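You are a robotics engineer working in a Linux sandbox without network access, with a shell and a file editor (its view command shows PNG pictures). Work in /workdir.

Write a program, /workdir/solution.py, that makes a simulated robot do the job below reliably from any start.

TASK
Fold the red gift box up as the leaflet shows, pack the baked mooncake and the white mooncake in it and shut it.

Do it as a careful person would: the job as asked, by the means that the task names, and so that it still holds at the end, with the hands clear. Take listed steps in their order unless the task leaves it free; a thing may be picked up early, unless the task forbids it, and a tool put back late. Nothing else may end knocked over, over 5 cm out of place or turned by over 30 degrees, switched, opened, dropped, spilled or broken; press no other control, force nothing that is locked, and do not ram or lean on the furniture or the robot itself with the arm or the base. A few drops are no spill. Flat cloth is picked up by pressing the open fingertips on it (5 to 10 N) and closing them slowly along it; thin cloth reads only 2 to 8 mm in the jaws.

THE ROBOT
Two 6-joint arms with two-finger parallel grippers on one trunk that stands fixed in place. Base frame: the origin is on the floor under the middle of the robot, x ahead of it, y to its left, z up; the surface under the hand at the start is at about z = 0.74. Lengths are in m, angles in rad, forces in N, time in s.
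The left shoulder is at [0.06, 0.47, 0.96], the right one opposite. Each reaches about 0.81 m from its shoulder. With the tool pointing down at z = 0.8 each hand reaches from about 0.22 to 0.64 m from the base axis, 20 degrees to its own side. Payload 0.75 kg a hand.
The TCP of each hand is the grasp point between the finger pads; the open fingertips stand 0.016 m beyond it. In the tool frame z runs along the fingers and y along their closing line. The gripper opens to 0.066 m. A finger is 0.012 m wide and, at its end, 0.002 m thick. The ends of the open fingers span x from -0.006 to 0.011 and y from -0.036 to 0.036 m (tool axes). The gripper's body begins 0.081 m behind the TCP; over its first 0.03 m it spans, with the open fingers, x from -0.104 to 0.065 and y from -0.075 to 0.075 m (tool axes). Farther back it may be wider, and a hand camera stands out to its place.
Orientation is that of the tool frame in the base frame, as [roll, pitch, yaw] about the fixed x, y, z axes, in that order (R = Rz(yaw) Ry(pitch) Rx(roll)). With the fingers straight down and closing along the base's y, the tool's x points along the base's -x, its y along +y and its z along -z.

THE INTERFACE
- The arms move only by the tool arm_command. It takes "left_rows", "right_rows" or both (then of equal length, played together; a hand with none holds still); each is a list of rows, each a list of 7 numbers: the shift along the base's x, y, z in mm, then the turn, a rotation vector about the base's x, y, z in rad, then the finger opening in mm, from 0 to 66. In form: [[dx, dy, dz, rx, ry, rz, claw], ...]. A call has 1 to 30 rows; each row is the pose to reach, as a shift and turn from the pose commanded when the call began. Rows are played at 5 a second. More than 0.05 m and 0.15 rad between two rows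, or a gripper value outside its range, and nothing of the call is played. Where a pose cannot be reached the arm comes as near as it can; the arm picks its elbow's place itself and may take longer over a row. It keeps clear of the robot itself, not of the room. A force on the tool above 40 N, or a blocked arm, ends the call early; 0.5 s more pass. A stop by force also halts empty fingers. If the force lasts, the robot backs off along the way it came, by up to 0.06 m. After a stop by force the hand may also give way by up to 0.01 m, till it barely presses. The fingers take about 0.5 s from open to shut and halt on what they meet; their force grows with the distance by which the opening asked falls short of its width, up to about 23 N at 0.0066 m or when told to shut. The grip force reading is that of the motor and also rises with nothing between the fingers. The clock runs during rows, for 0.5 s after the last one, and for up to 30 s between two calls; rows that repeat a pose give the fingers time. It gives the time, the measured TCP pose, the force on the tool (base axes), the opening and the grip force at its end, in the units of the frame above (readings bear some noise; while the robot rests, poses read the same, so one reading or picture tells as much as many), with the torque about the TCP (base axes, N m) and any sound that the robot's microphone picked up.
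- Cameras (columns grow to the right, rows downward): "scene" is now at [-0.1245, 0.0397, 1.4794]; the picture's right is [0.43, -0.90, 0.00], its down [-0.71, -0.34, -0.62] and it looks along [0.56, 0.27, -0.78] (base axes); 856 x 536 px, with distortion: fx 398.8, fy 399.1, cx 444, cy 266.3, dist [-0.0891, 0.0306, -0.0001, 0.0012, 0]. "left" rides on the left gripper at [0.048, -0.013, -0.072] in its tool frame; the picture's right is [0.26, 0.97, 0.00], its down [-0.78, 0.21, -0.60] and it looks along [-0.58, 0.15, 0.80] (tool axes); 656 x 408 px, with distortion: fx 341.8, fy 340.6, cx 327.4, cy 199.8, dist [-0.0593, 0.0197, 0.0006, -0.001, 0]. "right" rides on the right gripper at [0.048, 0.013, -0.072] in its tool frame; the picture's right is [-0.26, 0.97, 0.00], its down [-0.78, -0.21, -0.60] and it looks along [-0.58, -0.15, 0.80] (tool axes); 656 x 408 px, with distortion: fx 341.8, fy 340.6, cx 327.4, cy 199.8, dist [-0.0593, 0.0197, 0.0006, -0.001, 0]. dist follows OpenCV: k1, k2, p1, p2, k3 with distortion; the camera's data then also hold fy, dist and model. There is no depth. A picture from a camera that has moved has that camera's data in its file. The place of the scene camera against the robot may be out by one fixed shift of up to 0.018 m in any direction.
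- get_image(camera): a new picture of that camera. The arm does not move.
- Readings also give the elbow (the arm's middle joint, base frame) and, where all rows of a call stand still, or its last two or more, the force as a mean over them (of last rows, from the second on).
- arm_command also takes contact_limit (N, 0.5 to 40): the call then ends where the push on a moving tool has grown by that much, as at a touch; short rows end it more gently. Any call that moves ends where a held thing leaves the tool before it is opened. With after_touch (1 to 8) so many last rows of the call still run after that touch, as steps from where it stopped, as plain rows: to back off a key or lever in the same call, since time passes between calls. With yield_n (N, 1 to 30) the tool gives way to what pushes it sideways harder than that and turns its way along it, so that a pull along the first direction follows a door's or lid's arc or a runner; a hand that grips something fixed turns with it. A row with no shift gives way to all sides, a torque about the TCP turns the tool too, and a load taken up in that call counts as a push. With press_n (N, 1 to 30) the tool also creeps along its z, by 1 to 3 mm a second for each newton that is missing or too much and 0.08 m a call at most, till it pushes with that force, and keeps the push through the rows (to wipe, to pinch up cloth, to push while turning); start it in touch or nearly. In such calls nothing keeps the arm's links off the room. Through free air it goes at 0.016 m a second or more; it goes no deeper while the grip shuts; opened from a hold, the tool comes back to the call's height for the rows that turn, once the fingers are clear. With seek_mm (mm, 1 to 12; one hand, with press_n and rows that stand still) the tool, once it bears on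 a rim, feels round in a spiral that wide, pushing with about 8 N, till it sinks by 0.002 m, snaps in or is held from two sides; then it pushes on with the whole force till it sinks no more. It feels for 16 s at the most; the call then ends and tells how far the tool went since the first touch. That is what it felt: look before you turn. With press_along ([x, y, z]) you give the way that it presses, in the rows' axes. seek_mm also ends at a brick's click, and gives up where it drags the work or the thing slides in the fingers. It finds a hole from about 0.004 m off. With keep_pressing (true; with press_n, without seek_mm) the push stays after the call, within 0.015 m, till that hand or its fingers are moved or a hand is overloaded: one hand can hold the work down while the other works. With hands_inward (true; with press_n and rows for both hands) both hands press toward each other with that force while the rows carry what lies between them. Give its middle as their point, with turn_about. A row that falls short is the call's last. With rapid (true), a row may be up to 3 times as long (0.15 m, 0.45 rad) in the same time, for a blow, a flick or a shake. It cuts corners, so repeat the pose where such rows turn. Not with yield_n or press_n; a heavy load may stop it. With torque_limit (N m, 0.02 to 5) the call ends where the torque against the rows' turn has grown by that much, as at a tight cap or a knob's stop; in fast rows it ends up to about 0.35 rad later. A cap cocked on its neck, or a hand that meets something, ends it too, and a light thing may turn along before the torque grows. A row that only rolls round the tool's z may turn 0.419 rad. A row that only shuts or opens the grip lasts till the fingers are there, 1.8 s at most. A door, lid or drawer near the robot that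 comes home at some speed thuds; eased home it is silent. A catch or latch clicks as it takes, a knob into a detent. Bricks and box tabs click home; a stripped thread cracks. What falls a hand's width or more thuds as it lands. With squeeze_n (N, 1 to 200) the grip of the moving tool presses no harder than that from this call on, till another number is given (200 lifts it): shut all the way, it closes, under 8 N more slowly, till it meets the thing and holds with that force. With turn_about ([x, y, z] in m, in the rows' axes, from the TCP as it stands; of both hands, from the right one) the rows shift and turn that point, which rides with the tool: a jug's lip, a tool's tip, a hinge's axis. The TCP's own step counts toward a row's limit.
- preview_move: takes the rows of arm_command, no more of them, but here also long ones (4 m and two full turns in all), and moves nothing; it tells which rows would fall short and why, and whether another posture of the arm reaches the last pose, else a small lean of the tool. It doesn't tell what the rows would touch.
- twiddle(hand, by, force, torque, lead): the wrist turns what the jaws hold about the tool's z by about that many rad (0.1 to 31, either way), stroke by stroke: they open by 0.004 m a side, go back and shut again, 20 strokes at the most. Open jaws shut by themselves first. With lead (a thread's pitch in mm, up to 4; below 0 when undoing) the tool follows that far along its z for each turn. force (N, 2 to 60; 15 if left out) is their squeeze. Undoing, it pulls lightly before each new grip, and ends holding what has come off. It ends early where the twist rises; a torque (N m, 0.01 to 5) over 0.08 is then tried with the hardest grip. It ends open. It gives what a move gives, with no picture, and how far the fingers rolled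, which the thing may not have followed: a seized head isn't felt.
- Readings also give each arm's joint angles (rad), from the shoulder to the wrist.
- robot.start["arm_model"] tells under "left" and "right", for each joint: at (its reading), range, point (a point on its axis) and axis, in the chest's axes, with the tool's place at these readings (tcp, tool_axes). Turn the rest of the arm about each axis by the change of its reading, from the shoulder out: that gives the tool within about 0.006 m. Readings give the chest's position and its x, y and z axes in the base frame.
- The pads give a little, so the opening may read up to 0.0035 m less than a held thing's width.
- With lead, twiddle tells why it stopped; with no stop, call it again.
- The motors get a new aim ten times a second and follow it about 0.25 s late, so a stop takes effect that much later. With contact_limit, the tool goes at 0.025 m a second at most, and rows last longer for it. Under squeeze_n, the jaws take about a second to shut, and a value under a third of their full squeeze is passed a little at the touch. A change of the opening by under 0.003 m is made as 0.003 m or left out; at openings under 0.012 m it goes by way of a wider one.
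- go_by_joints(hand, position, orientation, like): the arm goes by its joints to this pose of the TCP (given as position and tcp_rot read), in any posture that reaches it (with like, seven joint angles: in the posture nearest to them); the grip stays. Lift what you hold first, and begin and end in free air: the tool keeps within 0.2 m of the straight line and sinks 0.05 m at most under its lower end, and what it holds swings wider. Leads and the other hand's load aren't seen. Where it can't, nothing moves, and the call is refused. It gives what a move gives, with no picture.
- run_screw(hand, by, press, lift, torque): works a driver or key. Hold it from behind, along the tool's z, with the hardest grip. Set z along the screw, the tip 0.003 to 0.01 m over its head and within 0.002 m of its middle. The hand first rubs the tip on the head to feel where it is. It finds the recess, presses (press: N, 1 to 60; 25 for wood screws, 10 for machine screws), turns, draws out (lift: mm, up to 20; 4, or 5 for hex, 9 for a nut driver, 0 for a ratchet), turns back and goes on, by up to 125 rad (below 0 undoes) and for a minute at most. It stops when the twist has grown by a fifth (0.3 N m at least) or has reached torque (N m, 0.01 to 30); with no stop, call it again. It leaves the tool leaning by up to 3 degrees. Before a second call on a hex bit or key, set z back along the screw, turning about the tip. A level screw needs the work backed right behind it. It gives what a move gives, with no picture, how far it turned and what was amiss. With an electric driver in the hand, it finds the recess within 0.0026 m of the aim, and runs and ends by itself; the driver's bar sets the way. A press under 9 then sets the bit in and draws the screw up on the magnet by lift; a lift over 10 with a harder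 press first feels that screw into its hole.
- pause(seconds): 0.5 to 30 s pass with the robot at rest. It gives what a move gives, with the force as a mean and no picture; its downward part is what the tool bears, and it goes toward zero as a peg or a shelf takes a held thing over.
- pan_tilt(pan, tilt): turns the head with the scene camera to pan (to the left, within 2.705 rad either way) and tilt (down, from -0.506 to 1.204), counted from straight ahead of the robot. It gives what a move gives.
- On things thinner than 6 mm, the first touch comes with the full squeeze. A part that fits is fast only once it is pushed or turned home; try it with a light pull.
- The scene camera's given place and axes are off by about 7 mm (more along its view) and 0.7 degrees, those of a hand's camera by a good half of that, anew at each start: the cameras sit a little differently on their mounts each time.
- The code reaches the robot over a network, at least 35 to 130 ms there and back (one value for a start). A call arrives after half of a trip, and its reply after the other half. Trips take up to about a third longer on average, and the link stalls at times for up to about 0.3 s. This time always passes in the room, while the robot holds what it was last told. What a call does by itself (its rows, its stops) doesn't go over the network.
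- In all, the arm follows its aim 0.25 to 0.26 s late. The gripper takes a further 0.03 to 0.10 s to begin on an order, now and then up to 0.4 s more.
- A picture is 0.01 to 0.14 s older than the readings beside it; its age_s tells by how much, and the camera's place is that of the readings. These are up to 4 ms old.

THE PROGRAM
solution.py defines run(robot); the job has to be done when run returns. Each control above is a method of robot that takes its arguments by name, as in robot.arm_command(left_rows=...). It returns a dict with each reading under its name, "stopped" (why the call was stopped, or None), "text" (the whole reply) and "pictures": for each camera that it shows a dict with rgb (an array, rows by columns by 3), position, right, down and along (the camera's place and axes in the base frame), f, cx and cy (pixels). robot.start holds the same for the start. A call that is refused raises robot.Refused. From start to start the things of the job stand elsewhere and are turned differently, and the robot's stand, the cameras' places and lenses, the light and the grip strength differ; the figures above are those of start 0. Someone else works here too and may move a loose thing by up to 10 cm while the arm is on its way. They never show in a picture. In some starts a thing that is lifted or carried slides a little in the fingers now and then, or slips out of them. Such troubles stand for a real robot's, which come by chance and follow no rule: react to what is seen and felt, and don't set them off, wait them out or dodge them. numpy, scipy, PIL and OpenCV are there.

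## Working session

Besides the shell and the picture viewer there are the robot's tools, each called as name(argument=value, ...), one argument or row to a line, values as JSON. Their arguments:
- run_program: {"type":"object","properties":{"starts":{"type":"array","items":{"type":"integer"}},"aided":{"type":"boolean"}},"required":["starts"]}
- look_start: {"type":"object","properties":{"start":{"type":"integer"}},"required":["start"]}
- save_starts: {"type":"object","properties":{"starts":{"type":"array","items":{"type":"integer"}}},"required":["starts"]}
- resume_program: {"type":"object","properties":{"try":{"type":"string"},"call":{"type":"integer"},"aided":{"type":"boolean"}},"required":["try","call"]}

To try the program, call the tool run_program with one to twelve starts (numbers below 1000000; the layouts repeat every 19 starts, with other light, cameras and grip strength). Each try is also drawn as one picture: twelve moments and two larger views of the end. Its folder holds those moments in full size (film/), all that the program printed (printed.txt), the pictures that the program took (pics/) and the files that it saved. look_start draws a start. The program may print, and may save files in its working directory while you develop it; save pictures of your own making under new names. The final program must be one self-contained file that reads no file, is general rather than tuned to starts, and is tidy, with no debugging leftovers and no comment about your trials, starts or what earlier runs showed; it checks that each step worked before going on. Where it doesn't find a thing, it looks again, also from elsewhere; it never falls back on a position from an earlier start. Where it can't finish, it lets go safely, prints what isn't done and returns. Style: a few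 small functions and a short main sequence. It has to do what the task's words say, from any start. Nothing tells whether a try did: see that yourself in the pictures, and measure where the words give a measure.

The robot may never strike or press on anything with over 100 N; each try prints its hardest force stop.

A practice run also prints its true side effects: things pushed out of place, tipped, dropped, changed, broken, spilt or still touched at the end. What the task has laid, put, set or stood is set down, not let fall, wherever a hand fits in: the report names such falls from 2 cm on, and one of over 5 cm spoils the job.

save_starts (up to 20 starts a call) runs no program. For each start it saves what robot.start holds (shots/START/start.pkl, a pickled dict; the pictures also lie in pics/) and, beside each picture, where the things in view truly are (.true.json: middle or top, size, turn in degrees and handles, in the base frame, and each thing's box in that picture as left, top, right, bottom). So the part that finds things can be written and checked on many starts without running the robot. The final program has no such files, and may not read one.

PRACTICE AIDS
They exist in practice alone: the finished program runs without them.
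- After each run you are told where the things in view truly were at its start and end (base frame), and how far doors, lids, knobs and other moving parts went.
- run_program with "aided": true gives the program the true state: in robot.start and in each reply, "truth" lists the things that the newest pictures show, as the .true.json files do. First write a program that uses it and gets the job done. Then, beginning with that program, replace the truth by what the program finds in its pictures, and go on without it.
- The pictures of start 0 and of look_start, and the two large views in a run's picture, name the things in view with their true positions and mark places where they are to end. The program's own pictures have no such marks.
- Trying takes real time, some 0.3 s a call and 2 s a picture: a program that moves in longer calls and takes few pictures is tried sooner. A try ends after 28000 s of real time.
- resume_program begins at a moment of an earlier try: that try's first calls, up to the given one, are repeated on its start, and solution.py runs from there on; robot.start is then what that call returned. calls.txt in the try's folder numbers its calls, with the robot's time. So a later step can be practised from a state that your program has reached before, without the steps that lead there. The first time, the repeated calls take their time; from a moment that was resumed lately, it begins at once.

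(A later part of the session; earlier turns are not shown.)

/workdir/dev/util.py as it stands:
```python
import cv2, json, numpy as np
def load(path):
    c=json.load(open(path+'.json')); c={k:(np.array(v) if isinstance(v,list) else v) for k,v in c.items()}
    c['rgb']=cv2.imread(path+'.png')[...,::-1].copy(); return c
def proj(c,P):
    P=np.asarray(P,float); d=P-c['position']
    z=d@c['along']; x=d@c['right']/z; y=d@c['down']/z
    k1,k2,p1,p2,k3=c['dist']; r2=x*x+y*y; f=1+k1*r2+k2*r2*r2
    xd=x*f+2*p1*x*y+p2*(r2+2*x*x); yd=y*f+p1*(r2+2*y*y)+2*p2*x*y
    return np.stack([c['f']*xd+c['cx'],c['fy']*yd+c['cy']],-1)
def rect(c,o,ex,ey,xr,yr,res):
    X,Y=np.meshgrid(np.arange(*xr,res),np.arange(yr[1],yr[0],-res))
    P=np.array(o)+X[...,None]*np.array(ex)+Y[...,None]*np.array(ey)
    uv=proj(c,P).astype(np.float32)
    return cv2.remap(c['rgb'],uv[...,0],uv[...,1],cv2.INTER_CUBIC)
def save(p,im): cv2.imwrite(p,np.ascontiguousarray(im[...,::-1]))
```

View /tmp/a.png

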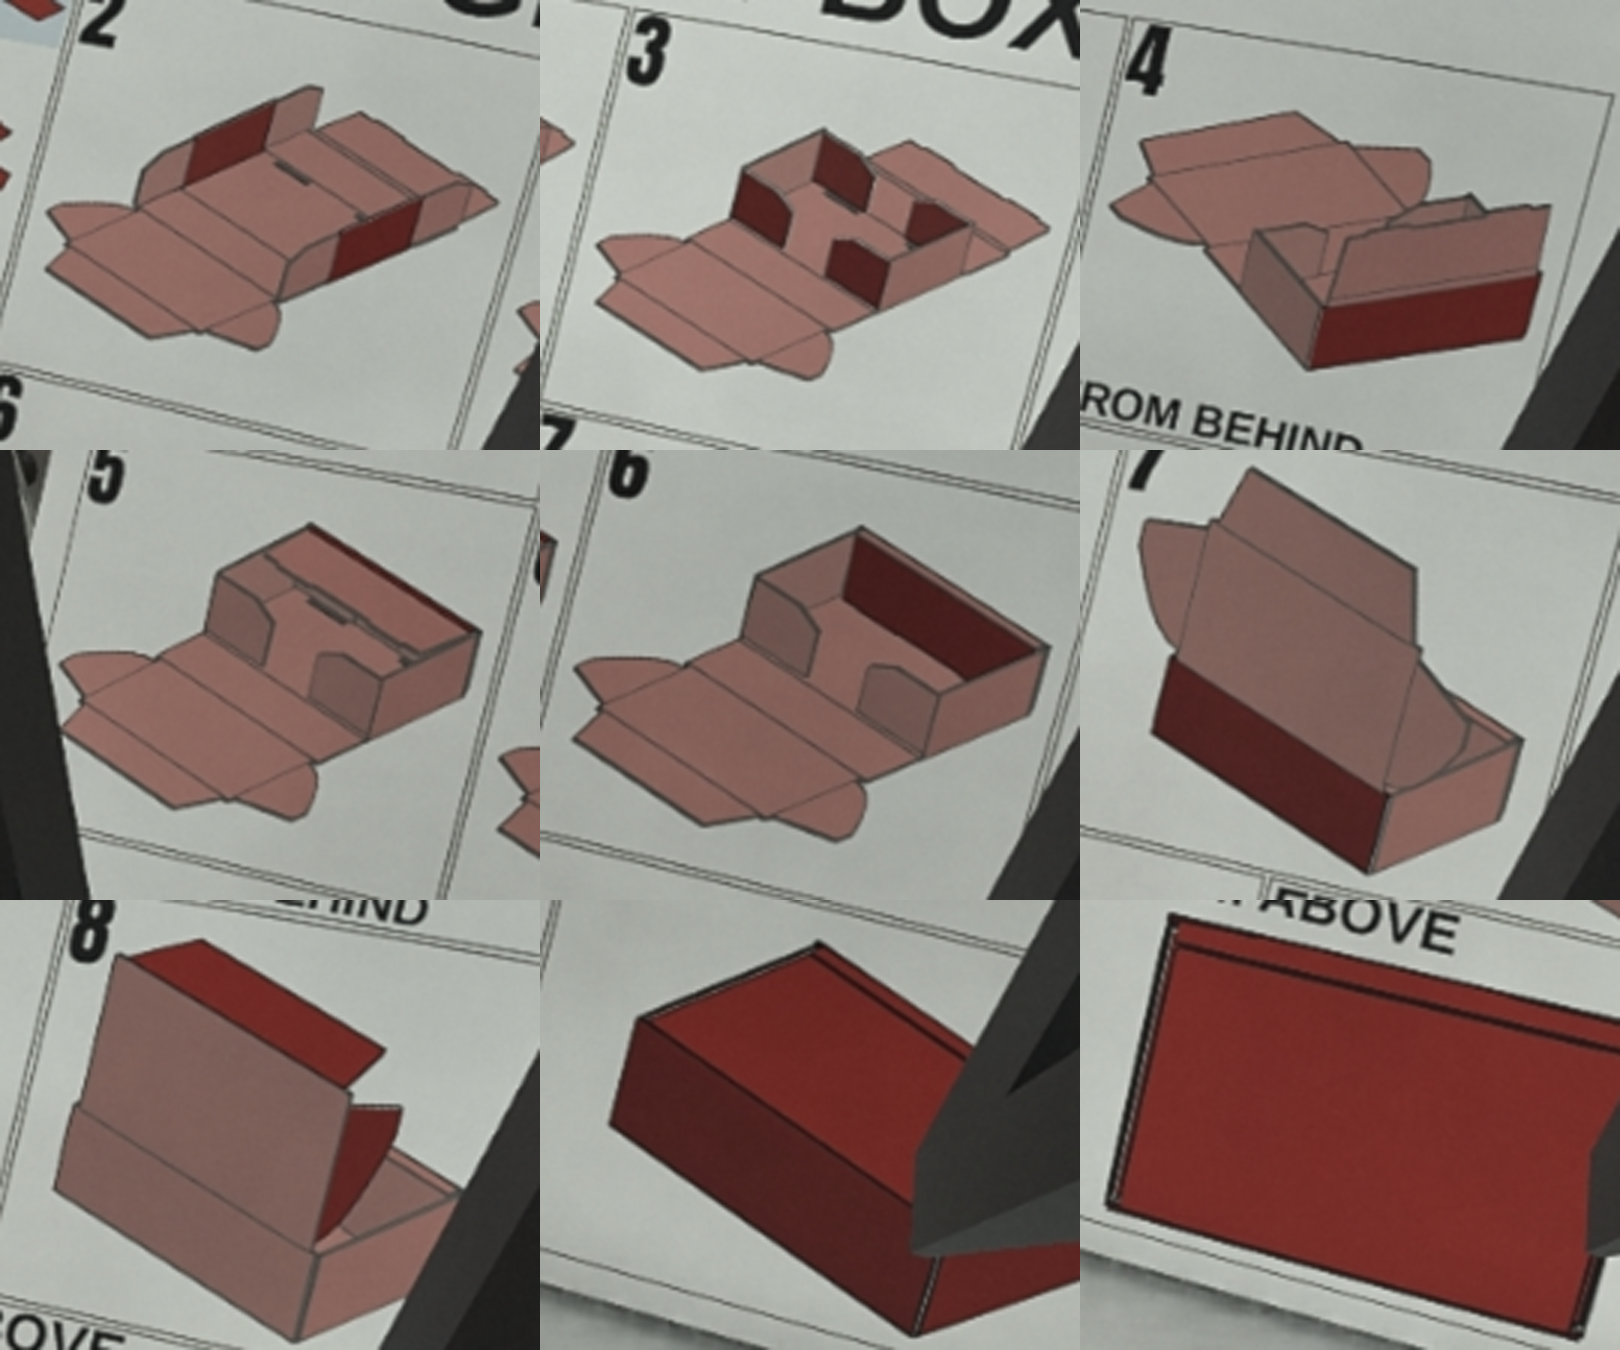

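View /tmp/b.png

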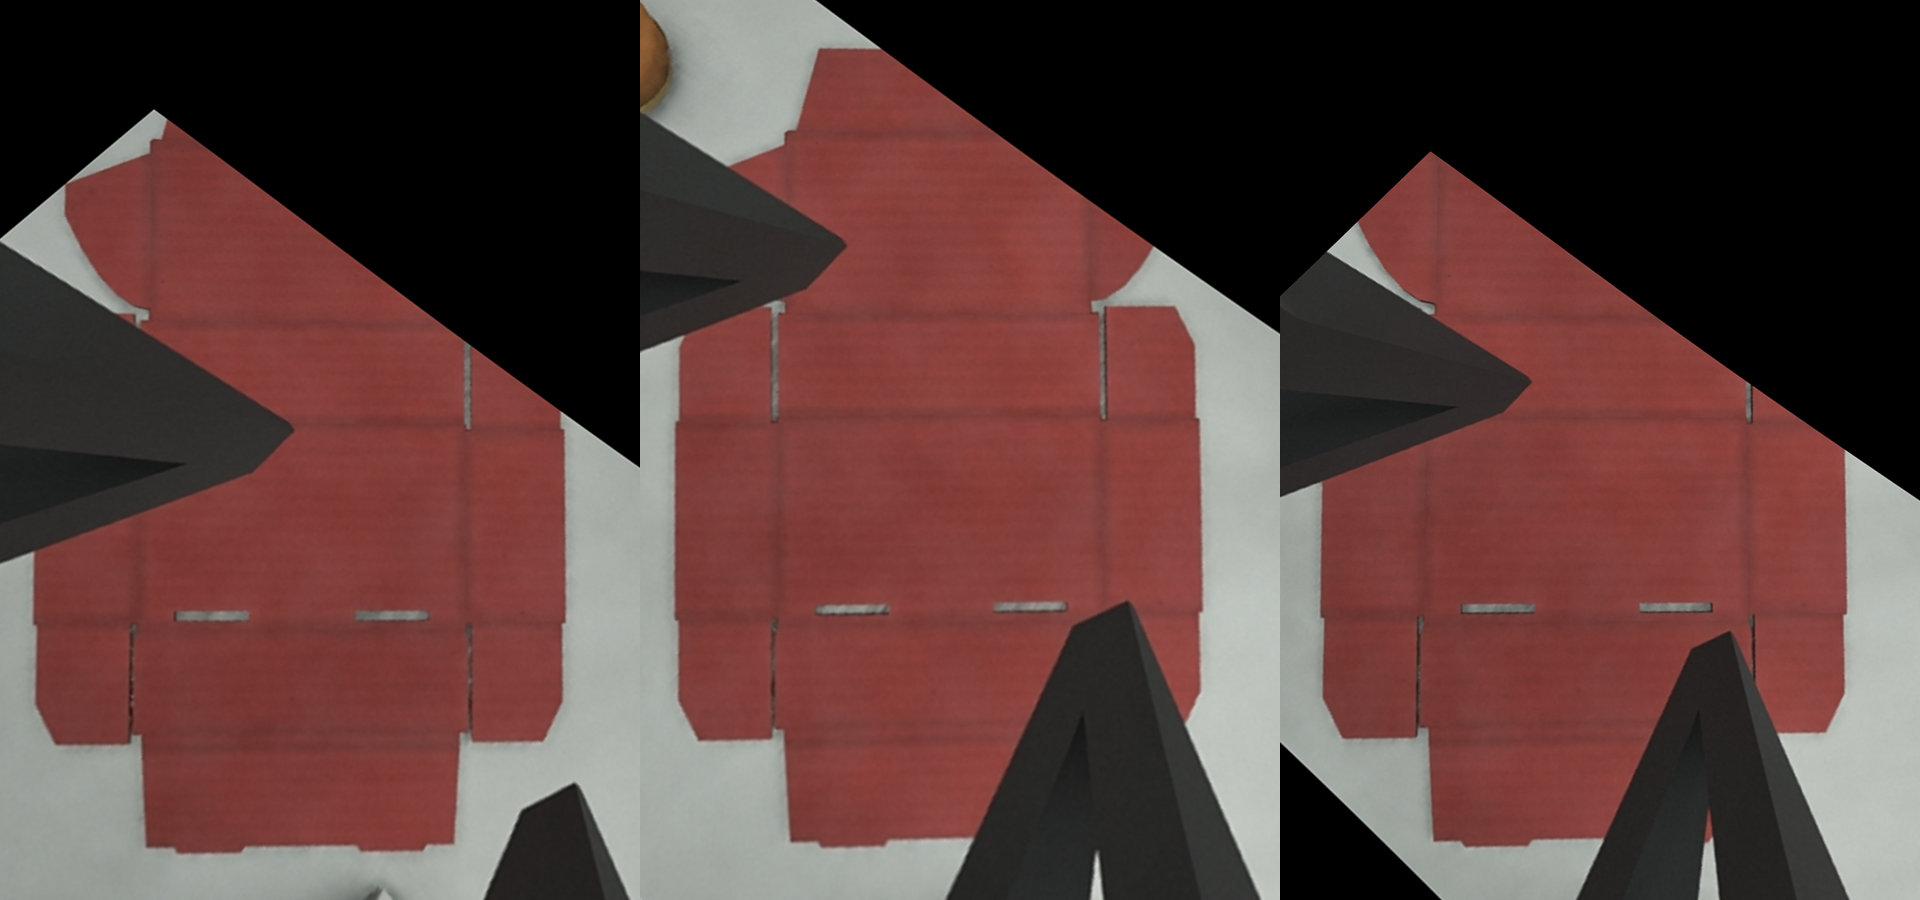

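```bash
cd /workdir; cat > dev/kin.py <<'EOF'
import numpy as np, pickle
from scipy.spatial.transform import Rotation as Rot
S=pickle.load(open('/workdir/shots/0/start.pkl','rb'))
def fk_all(m,q):
    R=np.eye(3); t=np.zeros(3); pts=[];axs=[]
    for a,p,ax,qq in zip(m['at'],m['point'],m['axis'],q):
        p=R@np.array(p)+t; ax=R@np.array(ax); pts.append(p); axs.append(ax)
        if np.linalg.norm(ax)<0.5: continue
        r=Rot.from_rotvec(ax/np.linalg.norm(ax)*(qq-a)).as_matrix()
        R=r@R; t=r@(t-p)+p
    return R@np.array(m['tcp'])+t, R@np.array(m['tool_axes']).T, np.array(pts), np.array(axs)
if __name__=='__main__':
    np.set_printoptions(precision=4,suppress=True)
    for i in (0,1,7):
      S=pickle.load(open(f'/workdir/shots/{i}/start.pkl','rb'))
      print(S['chest position'])
      for h in ('left','right'):
        p,R,pts,axs=fk_all(S['arm_model'][h],np.zeros(7)); print(h,p,R.T,pts,axs,sep='\n') if i==0 else print(p, pts[1])
EOF
python3 dev/kin.py
python3 - <<'EOF'
import pickle
for i in range(19):
    S=pickle.load(open(f'/workdir/shots/{i}/start.pkl','rb'))
    print(i,S['left_position'],S['right_position'],S['chest position'],S['head pan, tilt'],S['pictures']['scene']['position'],S['pictures']['scene']['f'],S['pictures']['left']['f'],S['pictures']['left']['rgb'].shape)
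EOF
```

```text
[0.0, -0.0, 0.96]
left
[0.1195 0.47   0.7997]
[[ 1.     -0.0006  0.0006]
 [ 0.0006  1.      0.    ]
 [-0.0006 -0.      1.    ]]
[[ 0.06    0.47   -0.048 ]
 [ 0.06    0.47   -0.    ]
 [ 0.06    0.47   -0.    ]
 [ 0.1196  0.47    0.3   ]
 [ 0.1196  0.47    0.4999]
 [ 0.1195  0.47    0.6   ]
 [ 0.1196  0.47    0.7048]]
[[ 0.      0.     -1.    ]
 [-0.0001  1.      0.    ]
 [ 0.      0.      0.    ]
 [-0.0001  1.     -0.    ]
 [-0.0001 -0.     -1.    ]
 [-0.0002  1.     -0.    ]
 [-0.0002  0.     -1.    ]]
right
[ 0.1196 -0.47    0.7997]
[[ 1.      0.0007  0.0007]
 [-0.0007  1.      0.0001]
 [-0.0007 -0.0001  1.    ]]
[[ 0.06   -0.47   -0.0481]
 [ 0.06   -0.47    0.    ]
 [ 0.06   -0.47   -0.    ]
 [ 0.1196 -0.47    0.2999]
 [ 0.1196 -0.47    0.5   ]
 [ 0.1196 -0.47    0.6   ]
 [ 0.1196 -0.47    0.7047]]
[[ 0.      0.      1.    ]
 [ 0.      1.      0.    ]
 [ 0.      0.      0.    ]
 [ 0.      1.     -0.    ]
 [ 0.0001 -0.      1.    ]
 [ 0.0001  1.      0.0001]
 [ 0.0001 -0.0001  1.    ]]
[-0.0001, 0.0001, 0.96]
[0.1195 0.47   0.7998] [0.06 0.47 0.  ]
[ 0.1194 -0.47    0.7998] [ 0.06 -0.47  0.  ]
[0.0, 0.0, 0.96]
[0.1193 0.47   0.7998] [0.06 0.47 0.  ]
[ 0.1196 -0.47    0.7997] [ 0.06 -0.47 -0.  ]
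0 [0.4237, 0.4233, 1.0372] [0.2876, -0.0139, 1.0614] [0.0, -0.0, 0.96] [0.449, 0.902] [-0.1245  0.0397  1.4794] 398.8 341.8 (408, 656, 3)
1 [0.4171, 0.3961, 1.0229] [0.3501, -0.0217, 0.9633] [-0.0001, 0.0001, 0.96] [0.394, 0.86] [-0.1196  0.0363  1.4832] 419.4 341.8 (408, 656, 3)
2 [0.3359, 0.3186, 1.0621] [0.2875, 0.0131, 1.0386] [0.0, 0.0001, 0.9599] [0.106, 0.892] [-0.1152  0.0097  1.4802] 394.3 341.8 (408, 656, 3)
3 [0.3743, 0.3072, 1.019] [0.3854, -0.6282, 1.0047] [0.0, -0.0001, 0.96] [0.422, 0.867] [-0.121   0.0387  1.4826] 359.0 341.8 (408, 656, 3)
4 [0.335, 0.2492, 0.9972] [0.3507, -0.0136, 0.9758] [0.0002, -0.0001, 0.9601] [0.539, 0.798] [-0.1221  0.0509  1.4893] 402.2 341.8 (408, 656, 3)
5 [0.3091, 0.4485, 0.9723] [0.2838, 0.0309, 0.9406] [0.0001, -0.0001, 0.96] [0.456, 1.08] [-0.138   0.0337  1.4643] 437.6 341.8 (408, 656, 3)
6 [0.3279, 0.341, 1.0677] [0.2861, 0.0199, 0.9946] [0.0001, 0.0001, 0.96] [0.414, 0.848] [-0.1195  0.0384  1.4844] 432.1 341.8 (408, 656, 3)
7 [0.2893, 0.3863, 1.0353] [0.4033, -0.5793, 0.9346] [0.0, 0.0, 0.96] [0.077, 0.794] [-0.1081  0.0075  1.4896] 469.7 341.8 (408, 656, 3)
8 [0.3772, 0.4451, 1.0411] [0.3515, 0.0103, 0.9685] [0.0001, -0.0001, 0.9601] [0.255, 1.121] [-0.1363  0.0184  1.4613] 372.7 341.8 (408, 656, 3)
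9 [0.4599, 0.3492, 0.9686] [0.344, -0.0746, 0.9941] [0.0001, -0.0001, 0.96] [0.365, 1.0] [-0.1288  0.0299  1.4707] 409.3 341.8 (408, 656, 3)
10 [0.3493, 0.2294, 1.0029] [0.3502, -0.033, 1.0059] [-0.0, 0.0, 0.9599] [0.38, 1.112] [-0.1384  0.0274  1.4619] 432.0 341.8 (408, 656, 3)
11 [0.3318, 0.2557, 1.0586] [0.343, -0.0795, 1.0184] [-0.0002, 0.0, 0.96] [0.106, 0.848] [-0.112   0.0101  1.4843] 470.7 341.8 (408, 656, 3)
12 [0.3804, 0.339, 1.0148] [0.3938, -0.6105, 0.9965] [0.0002, -0.0, 0.96] [0.344, 0.974] [-0.1262  0.029   1.4729] 394.9 341.8 (408, 656, 3)
13 [0.3871, 0.3663, 1.0084] [0.2875, -0.0082, 1.0538] [-0.0, -0.0, 0.9601] [0.403, 0.963] [-0.1271  0.0341  1.4739] 450.4 341.8 (408, 656, 3)
14 [0.3606, 0.2922, 1.0029] [0.3859, -0.6261, 0.9888] [0.0, 0.0, 0.9601] [-0.115, 1.087] [-0.1314 -0.0088  1.4637] 450.5 341.8 (408, 656, 3)
15 [0.3885, 0.2594, 1.0286] [0.3883, -0.1495, 0.9431] [0.0, -0.0, 0.9599] [-0.279, 0.892] [-0.1182 -0.0254  1.4803] 426.4 341.8 (408, 656, 3)
16 [0.3136, 0.1647, 1.0444] [0.2763, -0.0835, 1.0555] [0.0001, 0.0002, 0.9601] [0.031, 0.995] [-0.1228  0.0026  1.4712] 361.3 341.8 (408, 656, 3)
17 [0.3666, 0.307, 1.0596] [0.338, -0.1005, 0.9771] [-0.0001, -0.0001, 0.9599] [-0.199, 0.862] [-0.1142 -0.0187  1.483 ] 367.0 341.8 (408, 656, 3)
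18 [0.3856, 0.3951, 1.0576] [0.3997, -0.5928, 0.9594] [-0.0001, 0.0, 0.9601] [0.483, 0.976] [-0.131   0.04    1.4728] 470.7 341.8 (408, 656, 3)
```

```bash
cd /workdir; cat > dev/base0.py <<'EOF'
import numpy as np, pickle
from scipy.spatial.transform import Rotation as Rot
np.set_printoptions(precision=4,suppress=True,linewidth=200)
def Rm(rpy): return Rot.from_euler('xyz', rpy).as_matrix()
Rx=lambda t:Rot.from_euler('x',t).as_matrix()
Ry=lambda t:Rot.from_euler('y',t).as_matrix()
Rz=lambda t:Rot.from_euler('z',t).as_matrix()
D=np.diag([-1.,1,-1])
LOG=[]
class A:
    def __init__(s, robot):
        s.r=robot; s.last=robot.start
        s.p={h:np.array(robot.start[h+'_position']) for h in ('left','right')}
        s.R={h:Rm(robot.start[h+'_tcp_rot']) for h in ('left','right')}
        s.g={'left':66,'right':66}
    def go(s,h,p=None,R=None,g=None,step=0.03,**k):
        p=s.p[h] if p is None else np.array(p,float); R=s.R[h] if R is None else R; g=s.g[h] if g is None else g
        d=p-s.p[h]; rv=Rot.from_matrix(R@s.R[h].T).as_rotvec()
        n=int(max(2,np.ceil(np.linalg.norm(d)/step),np.ceil(np.linalg.norm(rv)/0.12)))
        rows=[[*(d*1000*i/n),*(rv*i/n),g] for i in range(1,n+1)]
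        rows=[[float(x) for x in r] for r in rows]
        o=s.r.arm_command(**{h+'_rows':rows},**k)
        s.p[h]=p; s.R[h]=R; s.g[h]=g; s.last=o
        e=np.array(o[h+'_position'])-p
        print(h,'cmd',p,'err mm',np.round(e*1000,1),'rot',np.round(Rot.from_matrix(Rm(o[h+'_tcp_rot'])@R.T).as_rotvec(),3),'F',o[h+'_wrist_force'],'gap',o[h+'_finger_gap'],o['stopped'], [l for l in o['text'].split('\n') if l.split(':')[0] not in o])
        LOG.append((h,p,R,{k:v for k,v in o.items() if k!='pictures'}))
        return o
    def pic(s,c,name):
        o=s.r.get_image(camera=c)
        pickle.dump((o['pictures'][c],{k:v for k,v in s.last.items() if k!='pictures'},o.get('truth')),open(name+'.pkl','wb'))
        return o
EOF
cat > dev/e1.py <<'EOF'
def run(robot):
    a=A(robot)
    a.go('left',[0.35,0.50,0.90],D)
    for g in (66,50,34,18,0):
        a.go('left',g=g); o=a.pic('left',f'fing_left_{g}')
    print(o.keys())
    for z in (0.80,0.775,0.77,0.765,0.76,0.755,0.75,0.745,0.74,0.735,0.74,0.745,0.75,0.755,0.76,0.765,0.77,0.78,0.79):
        a.go('left',[0.35,0.50,z])
    o=a.go('left',[0.35,0.50,0.74],contact_limit=5); print(o['text'])
    a.go('left');a.go('left')
    a.go('left',[0.35,0.50,0.90])
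    a.go('right',[0.33,-0.25,1.0],g=66)
    # left gripper seen by the right camera
    Rr=Rz(np.pi/2)@Ry(-0.7)@D
    a.go('right',[0.35,-0.06,0.93],Rr)
    for i,(t,g) in enumerate([(0,66),(0,0),(np.pi/4,0),(np.pi/2,66),(np.pi/2,0),(-np.pi/2,0)]):
        a.go('left',[0.35,0.14,0.86],Rz(t)@D,g); a.pic('right',f'see_{i}')
    pickle.dump(LOG,open('log.pkl','wb'))
EOF
cat dev/base0.py dev/e1.py > solution.py
```

```text
(no output)
```

run_program(
  starts=[0],
)

```text
start 0: the program ran to its end; ended at 59 s after 48 calls; force stops 1, the hardest at 40 N; side effects: none; picture: runs/003_start0/film.png
truly, at the start (base frame, m): red gift box middle [0.414, 0.255, 0.741], turned 141.0 degrees; baked mooncake middle [0.396, -0.024, 0.755], turned 17.0 degrees; red gift box inside top [0.413, 0.254, 0.743], turned 141.0 degrees; white mooncake middle [0.411, -0.13, 0.755], turned -55.0 degrees; red gift box right front ear middle [0.38, 0.383, 0.741], turned to -0.0 degrees (shut 90.0, open 0.0); red gift box inner wall middle [0.499, 0.36, 0.741], turned to -0.0 degrees (shut 90.0, open 0.0); red gift box wall top middle [0.481, 0.338, 0.741], turned to -0.0 degrees (shut 90.0, open 0.0); red gift box front wall middle [0.463, 0.316, 0.741], turned to -0.0 degrees (shut 90.0, open 0.0); red gift box right side middle [0.331, 0.322, 0.741], turned to -0.0 degrees (shut 90.0, open 0.0); red gift box lid flap middle [0.279, 0.086, 0.741], turned to -0.0 degrees (shut 90.0, open 0.0); gift box leaflet middle [0.592, 0.63, 0.873], turned -90.0 degrees; red gift box left lid wing middle [0.393, 0.078, 0.741], turned to 0.0 degrees (shut 90.0, open 0.0); red gift box lid middle [0.321, 0.139, 0.741], turned to -0.0 degrees (shut 90.0, open 0.0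); red gift box left front ear middle [0.546, 0.249, 0.741], turned to -0.0 degrees (shut 90.0, open 0.0); red gift box right back ear middle [0.283, 0.262, 0.741], turned to 0.0 degrees (shut 90.0, open 0.0); red gift box back wall middle [0.366, 0.195, 0.741], turned to -0.0 degrees (shut 90.0, open 0.0)
truly, at the end (base frame, m): red gift box middle [0.414, 0.255, 0.741], turned 141.0 degrees; baked mooncake middle [0.396, -0.024, 0.755], turned 17.0 degrees; red gift box inside top [0.413, 0.254, 0.743], turned 141.0 degrees; white mooncake middle [0.411, -0.13, 0.755], turned -55.0 degrees; red gift box lid middle [0.321, 0.139, 0.741], turned to -0.0 degrees (shut 90.0, open 0.0); red gift box back wall middle [0.366, 0.195, 0.741], turned to -0.0 degrees (shut 90.0, open 0.0); red gift box left lid wing middle [0.393, 0.078, 0.741], turned to 0.0 degrees (shut 90.0, open 0.0); red gift box lid flap middle [0.279, 0.086, 0.741], turned to -0.0 degrees (shut 90.0, open 0.0); red gift box left back ear middle [0.45, 0.128, 0.741], turned to 0.0 degrees (shut 90.0, open 0.0); red gift box right lid wing middle [0.246, 0.196, 0.741], turned to 0.0 degrees (shut 90.0, open 0.0); red gift box right back ear middle [0.283, 0.262, 0.741], turned to 0.0 degrees (shut 90.0, open 0.0); red gift box left side middle [0.498, 0.188, 0.741], turned to -0.0 degrees (shut 90.0, open 0.0); red gift box right side middle [0.331, 0.322, 0.741], turned to -0.0 degrees (shut 90.0, open 0.0); red gift box front wall middle [0.463, 0.316, 0.741], turned to -0.0 degrees (shut 90.0, open 0.0); red gift box left front ear middle [0.546, 0.249, 0.741], turned to -0.0 degrees (shut 90.0, open 0.0); red gift box wall top middle [0.481, 0.338, 0.741], turned to -0.0 degrees (shut 90.0, open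 0.0)
truly, parts that move: red gift box right front ear turns from 90 (shut) to 0 (open) degrees: -0 at the start, -0 to -0 on the way, -0 at the end; red gift box inner wall turns from 90 (shut) to 0 (open) degrees: -0 at the start, -0 to -0 on the way, -0 at the end; red gift box wall top turns from 90 (shut) to 0 (open) degrees: -0 at the start, -0 to -0 on the way, -0 at the end; red gift box front wall turns from 90 (shut) to 0 (open) degrees: -0 at the start, -0 to -0 on the way, -0 at the end; red gift box right side turns from 90 (shut) to 0 (open) degrees: -0 at the start, -0 to -0 on the way, -0 at the end; red gift box lid flap turns from 90 (shut) to 0 (open) degrees: -0 at the start, -0 to -0 on the way, -0 at the end; red gift box left lid wing turns from 90 (shut) to 0 (open) degrees: 0 at the start, 0 to 0 on the way, 0 at the end; red gift box lid turns from 90 (shut) to 0 (open) degrees: -0 at the start, -0 to -0 on the way, -0 at the end
.6  9.9] rot [-0.004  0.004 -0.008] F [0.1, 0.3, -4.1] gap 0.0 None []
left cmd [0.35 0.5  0.78] err mm [-5.2 -0.8  9.3] rot [-0.004  0.004 -0.008] F [-0.5, 0.1, -4.8] gap 0.0 None []
left cmd [0.35 0.5  0.79] err mm [-5.4 -0.7  9.7] rot [-0.004  0.007 -0.007] F [0.0, -0.2, -4.2] gap 0.0 None []
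left cmd [0.35 0.5  0.74] err mm [ 0.7  0.4 17.2] rot [ 0.002 -0.019 -0.004] F [1.4, 1.6, 2.0] gap 0.0 None []
time_s: 31.5
left_position: [0.3507, 0.5004, 0.7572]
left_tcp_rot: [3.14, 0.019, 3.138]
left_wrist_force: [1.4, 1.6, 2.0]
left_ft_torque: [0.0, 0.05, -0.11]
left_finger_gap: 0.0
left_gripper_force: 0.0
left_joint angles: [-0.105, 0.328, 0.0, 2.346, 0.002, 0.449, -0.112]
left_elbow: [0.2121, 0.486, 1.2252]
right_position: [0.2875, -0.0141, 1.0614]
right_tcp_rot: [-3.121, -0.012, -3.135]
right_wrist_force: [-0.5, -0.2, 0.1]
right_ft_torque: [-0.04, 0.0, -0.02]
right_finger_gap: 0.066
right_gripper_force: 0.1
right_joint angles: [1.107, 0.668, 0.0, 0.553, 0.003, 1.946, 1.1]
right_elbow: [0.1639, -0.262, 1.159]
left joints allow a turn about the tool's z of: [2.967, -3.142]
chest position: [0.0, -0.0, 0.96]
chest axes: [[1.0, 0.0, 0.0], [0.0, 1.0, 0.0], [0.0, 0.0, 1.0]]
head pan, tilt: [0.449, 0.902]
stops so far: 1, the hardest at 40 N
left cmd [0.35 0.5  0.74] err mm [ 0.6  0.4 17. ] rot [ 0.002 -0.019 -0.004] F [1.0, 0.7, 2.2] gap 0.0 None []
left cmd [0.35 0.5  0.74] err mm [ 0.4  0.3 16.9] rot [ 0.002 -0.019 -0.004] F [-0.1, 1.0, 1.5] gap 0.0 None []
left cmd [0.35 0.5  0.9 ] err mm [-1.8 -0.8  9. ] rot [-0.004  0.007 -0.008] F [1.0, -0.2, -2.9] gap 0.0 None []
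right cmd [ 0.33 -0.25  1.  ] err mm [-0.5  0.2  4.8] rot [ 0.005  0.011 -0.002] F [4.6, 4.7, 1.2] gap 0.066 None []
right cmd [ 0.35 -0.06  0.93] err mm [-6.8 -5.5  2.7] rot [-0.016  0.031  0.017] F [-5.0, -3.7, 1.1] gap 0.066 None []
left cmd [0.35 0.14 0.86] err mm [-1.2  6.8 10.6] rot [ 0.016 -0.008 -0.002] F [-2.8, 3.8, -0.6] gap 0.066 None []
left cmd [0.35 0.14 0.86] err mm [ 0.2  5.8 10. ] rot [ 0.016 -0.013 -0.001] F [-0.8, 2.3, -0.7] gap 0.0 None []
left cmd [0.35 0.14 0.86] err mm [ 1.   6.6 11.6] rot [ 0.036 -0.004 -0.001] F [-3.5, 5.1, 0.0] gap 0.0 None []
left cmd [0.35 0.14 0.86] err mm [-0.4  5.3 11.1] rot [ 0.044  0.014 -0.007] F [-4.3, 4.2, -0.2] gap 0.0658 None []
left cmd [0.35 0.14 0.86] err mm [ 0.4  3.9 11.1] rot [0.04  0.011 0.   ] F [0.8, -0.9, 0.8] gap 0.0 None []
left cmd [0.35 0.14 0.86] err mm [-2.1  4.4  6.1] rot [0.004 0.019 0.007] F [-2.1, 1.6, -2.6] gap 0.0 None []
```

```bash
cd /workdir; head -32 runs/003_start0/printed.txt; ls runs/003_start0 runs/003_start0/pics; ls; python3 -c "
import cv2,numpy as np,pickle,glob
P=glob.glob('runs/003_start0/**/see_0.pkl',recursive=True)[0][:-9]
r=lambda n:pickle.load(open(P+n+'.pkl','rb'))[0]['rgb'][...,::-1]
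ims=[cv2.rotate(r(f'see_{i}'),cv2.ROTATE_180) for i in range(6)]
cv2.imwrite('/tmp/a.png',np.vstack([np.hstack(ims[:3]),np.hstack(ims[3:])]))
ims=[r(f'fing_left_{i}') for i in (66,50,34,18,0,0)]
cv2.imwrite('/tmp/b.png',(255*(np.vstack([np.hstack(ims[:3]),np.hstack(ims[3:])])/255)**0.6).astype(np.uint8))
"
```

```text
left cmd [0.35 0.5  0.9 ] err mm [ 1.3 -1.9  2.4] rot [-0.006 -0.002 -0.002] F [2.3, 0.7, 0.1] gap 0.066 None []
left cmd [0.35 0.5  0.9 ] err mm [ 0.8 -2.   1.8] rot [-0.006 -0.002 -0.004] F [3.3, 0.1, 1.3] gap 0.066 None []
left cmd [0.35 0.5  0.9 ] err mm [ 0.6 -2.1  1. ] rot [-0.008 -0.003 -0.004] F [3.9, 0.5, -0.2] gap 0.05 None []
left cmd [0.35 0.5  0.9 ] err mm [ 0.2 -1.2  0.7] rot [-0.003 -0.003 -0.006] F [3.1, 0.7, 0.5] gap 0.034 None []
left cmd [0.35 0.5  0.9 ] err mm [ 0.2 -1.3  0.7] rot [-0.002 -0.005 -0.002] F [4.6, 0.5, -0.2] gap 0.018 None []
left cmd [0.35 0.5  0.9 ] err mm [-0.6 -2.   0.7] rot [-0.006  0.    -0.004] F [1.3, -0.5, -0.8] gap 0.0 None []
dict_keys(['stopped', 'text', 'taken', 'pictures'])
left cmd [0.35 0.5  0.8 ] err mm [-0.1 -0.3  6.9] rot [-0.006 -0.01   0.   ] F [1.0, -0.6, 1.3] gap 0.0 None []
left cmd [0.35  0.5   0.775] err mm [-0.3  0.3  7. ] rot [-0.002 -0.012 -0.001] F [0.3, 0.1, 1.1] gap 0.0 None []
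left cmd [0.35 0.5  0.77] err mm [0.  0.3 6.4] rot [-0.002 -0.012 -0.001] F [0.9, -0.6, 2.8] gap 0.0 None []
left cmd [0.35  0.5   0.765] err mm [-0.1  0.4  6. ] rot [-0.002 -0.012 -0.001] F [-0.1, 0.5, 2.4] gap 0.0 None []
left cmd [0.35 0.5  0.76] err mm [-0.1  0.4  6.3] rot [-0.002 -0.012 -0.001] F [0.4, 0.2, 1.8] gap 0.0 None []
left cmd [0.35  0.5   0.755] err mm [-0.8  0.3  6.2] rot [-0.002 -0.01  -0.001] F [0.8, 0.6, 2.8] gap 0.0 None []
left cmd [0.35 0.5  0.75] err mm [-1.7  0.1  5.9] rot [-0.002 -0.009  0.001] F [-0.5, 0.9, 2.3] gap 0.0 None []
left cmd [0.35  0.5   0.745] err mm [-1.1  0.3 10.3] rot [-0.002 -0.01   0.002] F [-5.0, 0.2, 21.9] gap 0.0 None []
left cmd [0.35 0.5  0.74] err mm [-0.8 -1.2 15.9] rot [-0.004 -0.016 -0.   ] F [0.6, -0.6, 2.6] gap 0.0 stopped in row 2 (left hand): the force on the tool passed its limit at 40 N (the readings are from after the stop); the commanded pose is now the measured one []
left cmd [0.35  0.5   0.735] err mm [-0.6 -0.9 20.4] rot [-0.002 -0.016 -0.002] F [-7.6, -3.1, 20.0] gap 0.0 None []
left cmd [0.35 0.5  0.74] err mm [-0.8 -1.  15.7] rot [-0.004 -0.014 -0.002] F [-0.7, -2.3, 5.0] gap 0.0 None []
left cmd [0.35  0.5   0.745] err mm [-3.8 -1.  11.7] rot [-0.004  0.003 -0.007] F [0.6, -0.6, -3.3] gap 0.0 None []
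left cmd [0.35 0.5  0.75] err mm [-3.6 -0.9 11. ] rot [-0.004  0.002 -0.006] F [1.0, -0.3, -4.5] gap 0.0 None []
left cmd [0.35  0.5   0.755] err mm [-4.2 -0.8 10.5] rot [-0.004  0.005 -0.008] F [0.2, -0.3, -3.6] gap 0.0 None []
left cmd [0.35 0.5  0.76] err mm [-4.  -0.7 11.1] rot [-0.004  0.004 -0.008] F [0.8, -0.7, -4.3] gap 0.0 None []
left cmd [0.35  0.5   0.765] err mm [-4.3 -0.8 10.1] rot [-0.004  0.005 -0.008] F [0.0, 0.1, -4.3] gap 0.0 None []
left cmd [0.35 0.5  0.77] err mm [-4.4 -0.6  9.9] rot [-0.004  0.004 -0.008] F [0.1, 0.3, -4.1] gap 0.0 None []
left cmd [0.35 0.5  0.78] err mm [-5.2 -0.8  9.3] rot [-0.004  0.004 -0.008] F [-0.5, 0.1, -4.8] gap 0.0 None []
left cmd [0.35 0.5  0.79] err mm [-5.4 -0.7  9.7] rot [-0.004  0.007 -0.007] F [0.0, -0.2, -4.2] gap 0.0 None []
left cmd [0.35 0.5  0.74] err mm [ 0.7  0.4 17.2] rot [ 0.002 -0.019 -0.004] F [1.4, 1.6, 2.0] gap 0.0 None []
time_s: 31.5
left_position: [0.3507, 0.5004, 0.7572]
left_tcp_rot: [3.14, 0.019, 3.138]
left_wrist_force: [1.4, 1.6, 2.0]
left_ft_torque: [0.0, 0.05, -0.11]
runs/003_start0:
calls.txt
film
film.png
fing_left_0.pkl
fing_left_18.pkl
fing_left_34.pkl
fing_left_50.pkl
fing_left_66.pkl
log.pkl
pics
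printed.txt
see_0.pkl
see_1.pkl
see_2.pkl
see_3.pkl
see_4.pkl
see_5.pkl
solution.py

runs/003_start0/pics:
000_left.json
000_left.png
000_right.json
000_right.png
000_scene.json
000_scene.png
003_left.json
003_left.png
005_left.json
005_left.png
008_left.json
008_left.png
010_left.json
010_left.png
012_left.json
012_left.png
046_right.json
046_right.png
048_right.json
048_right.png
050_right.json
050_right.png
053_right.json
053_right.png
055_right.json
055_right.png
058_right.json
058_right.png
dev
pics
runs
shots
solution.py
start0
```

View /tmp/a.png

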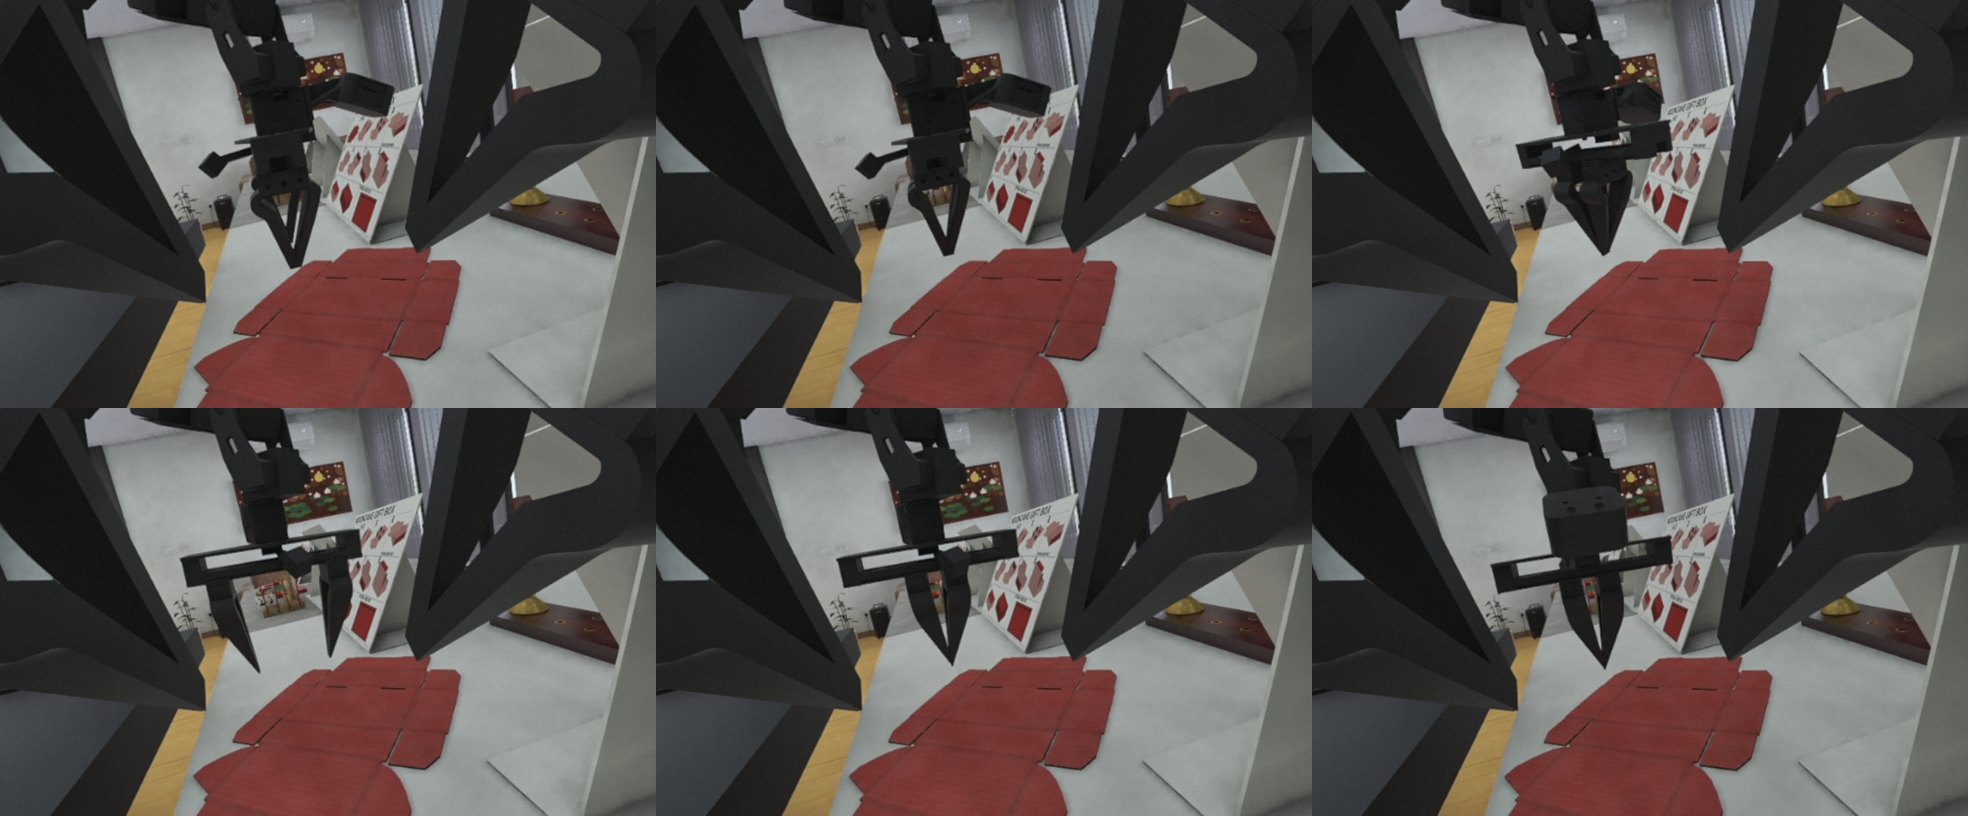

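View /tmp/b.png

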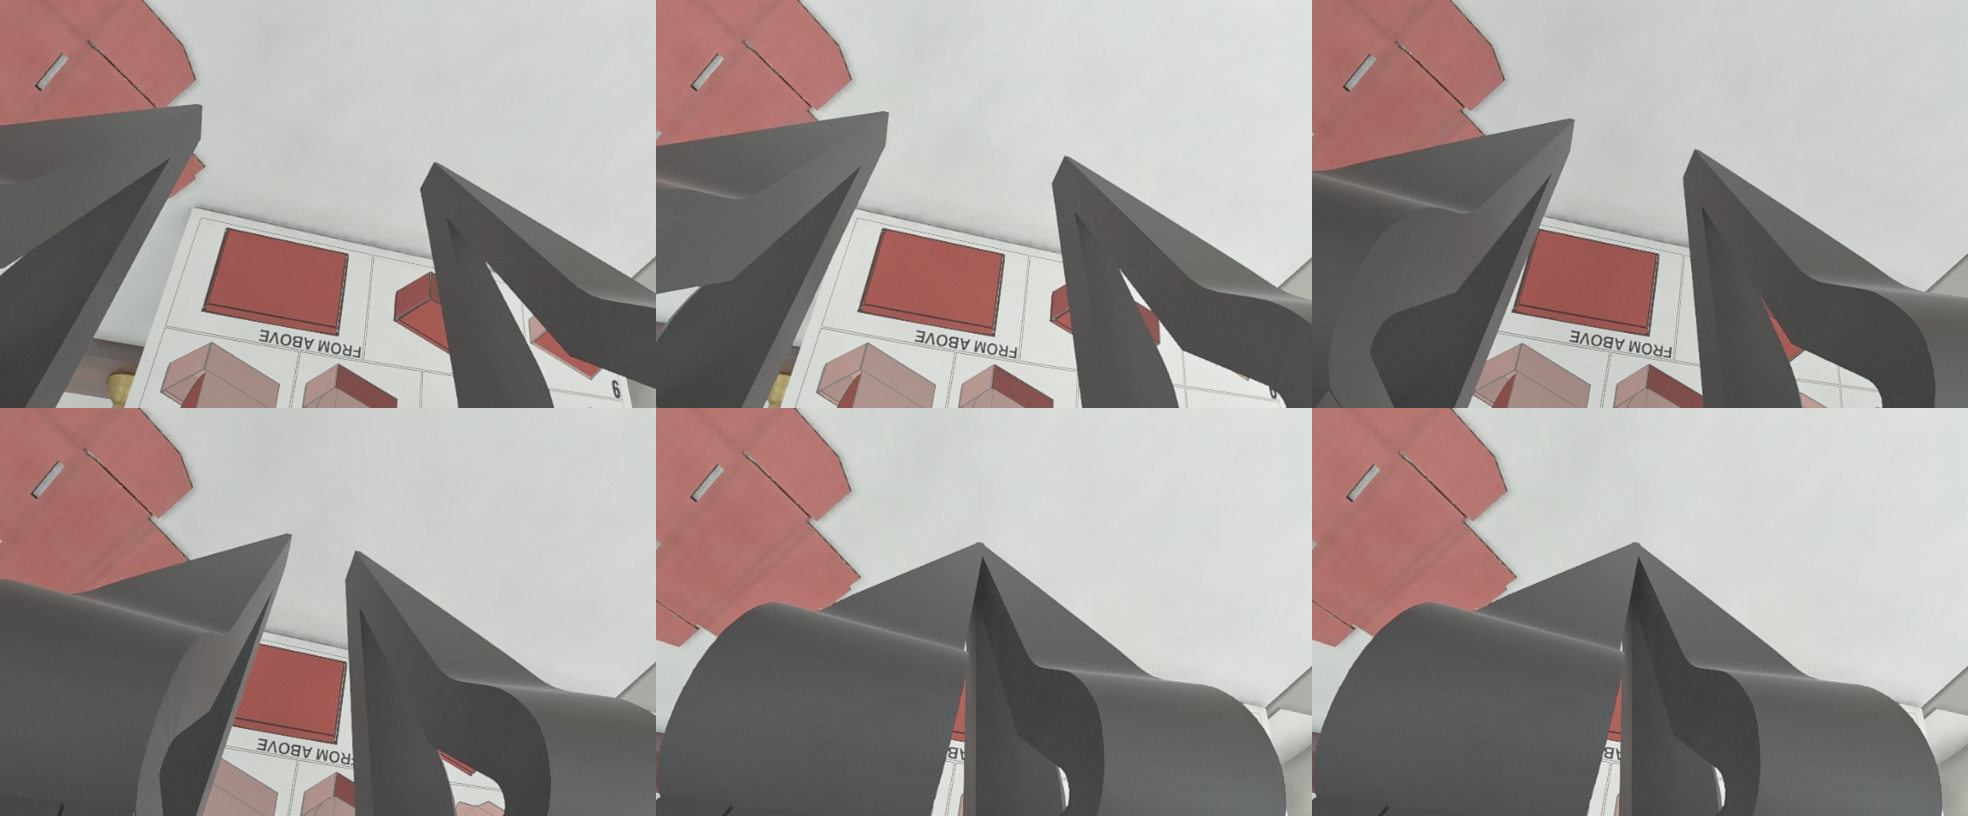

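```bash
cd /workdir; python3 -c "
import sys; sys.path.insert(0,'dev')
from util import *
import pickle
from scipy.spatial.transform import Rotation as Rot
out=[]
for i,ax in [(1,0),(4,1),(3,1)]:
    c,o,_=pickle.load(open(f'runs/003_start0/see_{i}.pkl','rb'))
    R=Rot.from_euler('xyz',o['left_tcp_rot']).as_matrix(); p=np.array(o['left_position'])
    im=rect(c,p,R[:,ax],-R[:,2],(-0.12,0.10),(-0.04,0.22),0.00033333)
    im=(255*(im/255)**0.55).astype(np.uint8)
    for k in range(-12,11):
        x=int((k*0.01+0.12)*3000); cv2.line(im,(x,0),(x,2000),(255,0,0) if k==0 else (0,160,255),1) if k%2==0 else 0
    for k in range(-4,23):
        y=int((0.22-k*0.01)*3000); cv2.line(im,(0,y),(2000,y),(255,0,0) if k==0 else (0,160,255),1) if k%2==0 else 0
    out.append(im)
save('/tmp/a.png',np.hstack(out))
"
```

```text
(no output)
```

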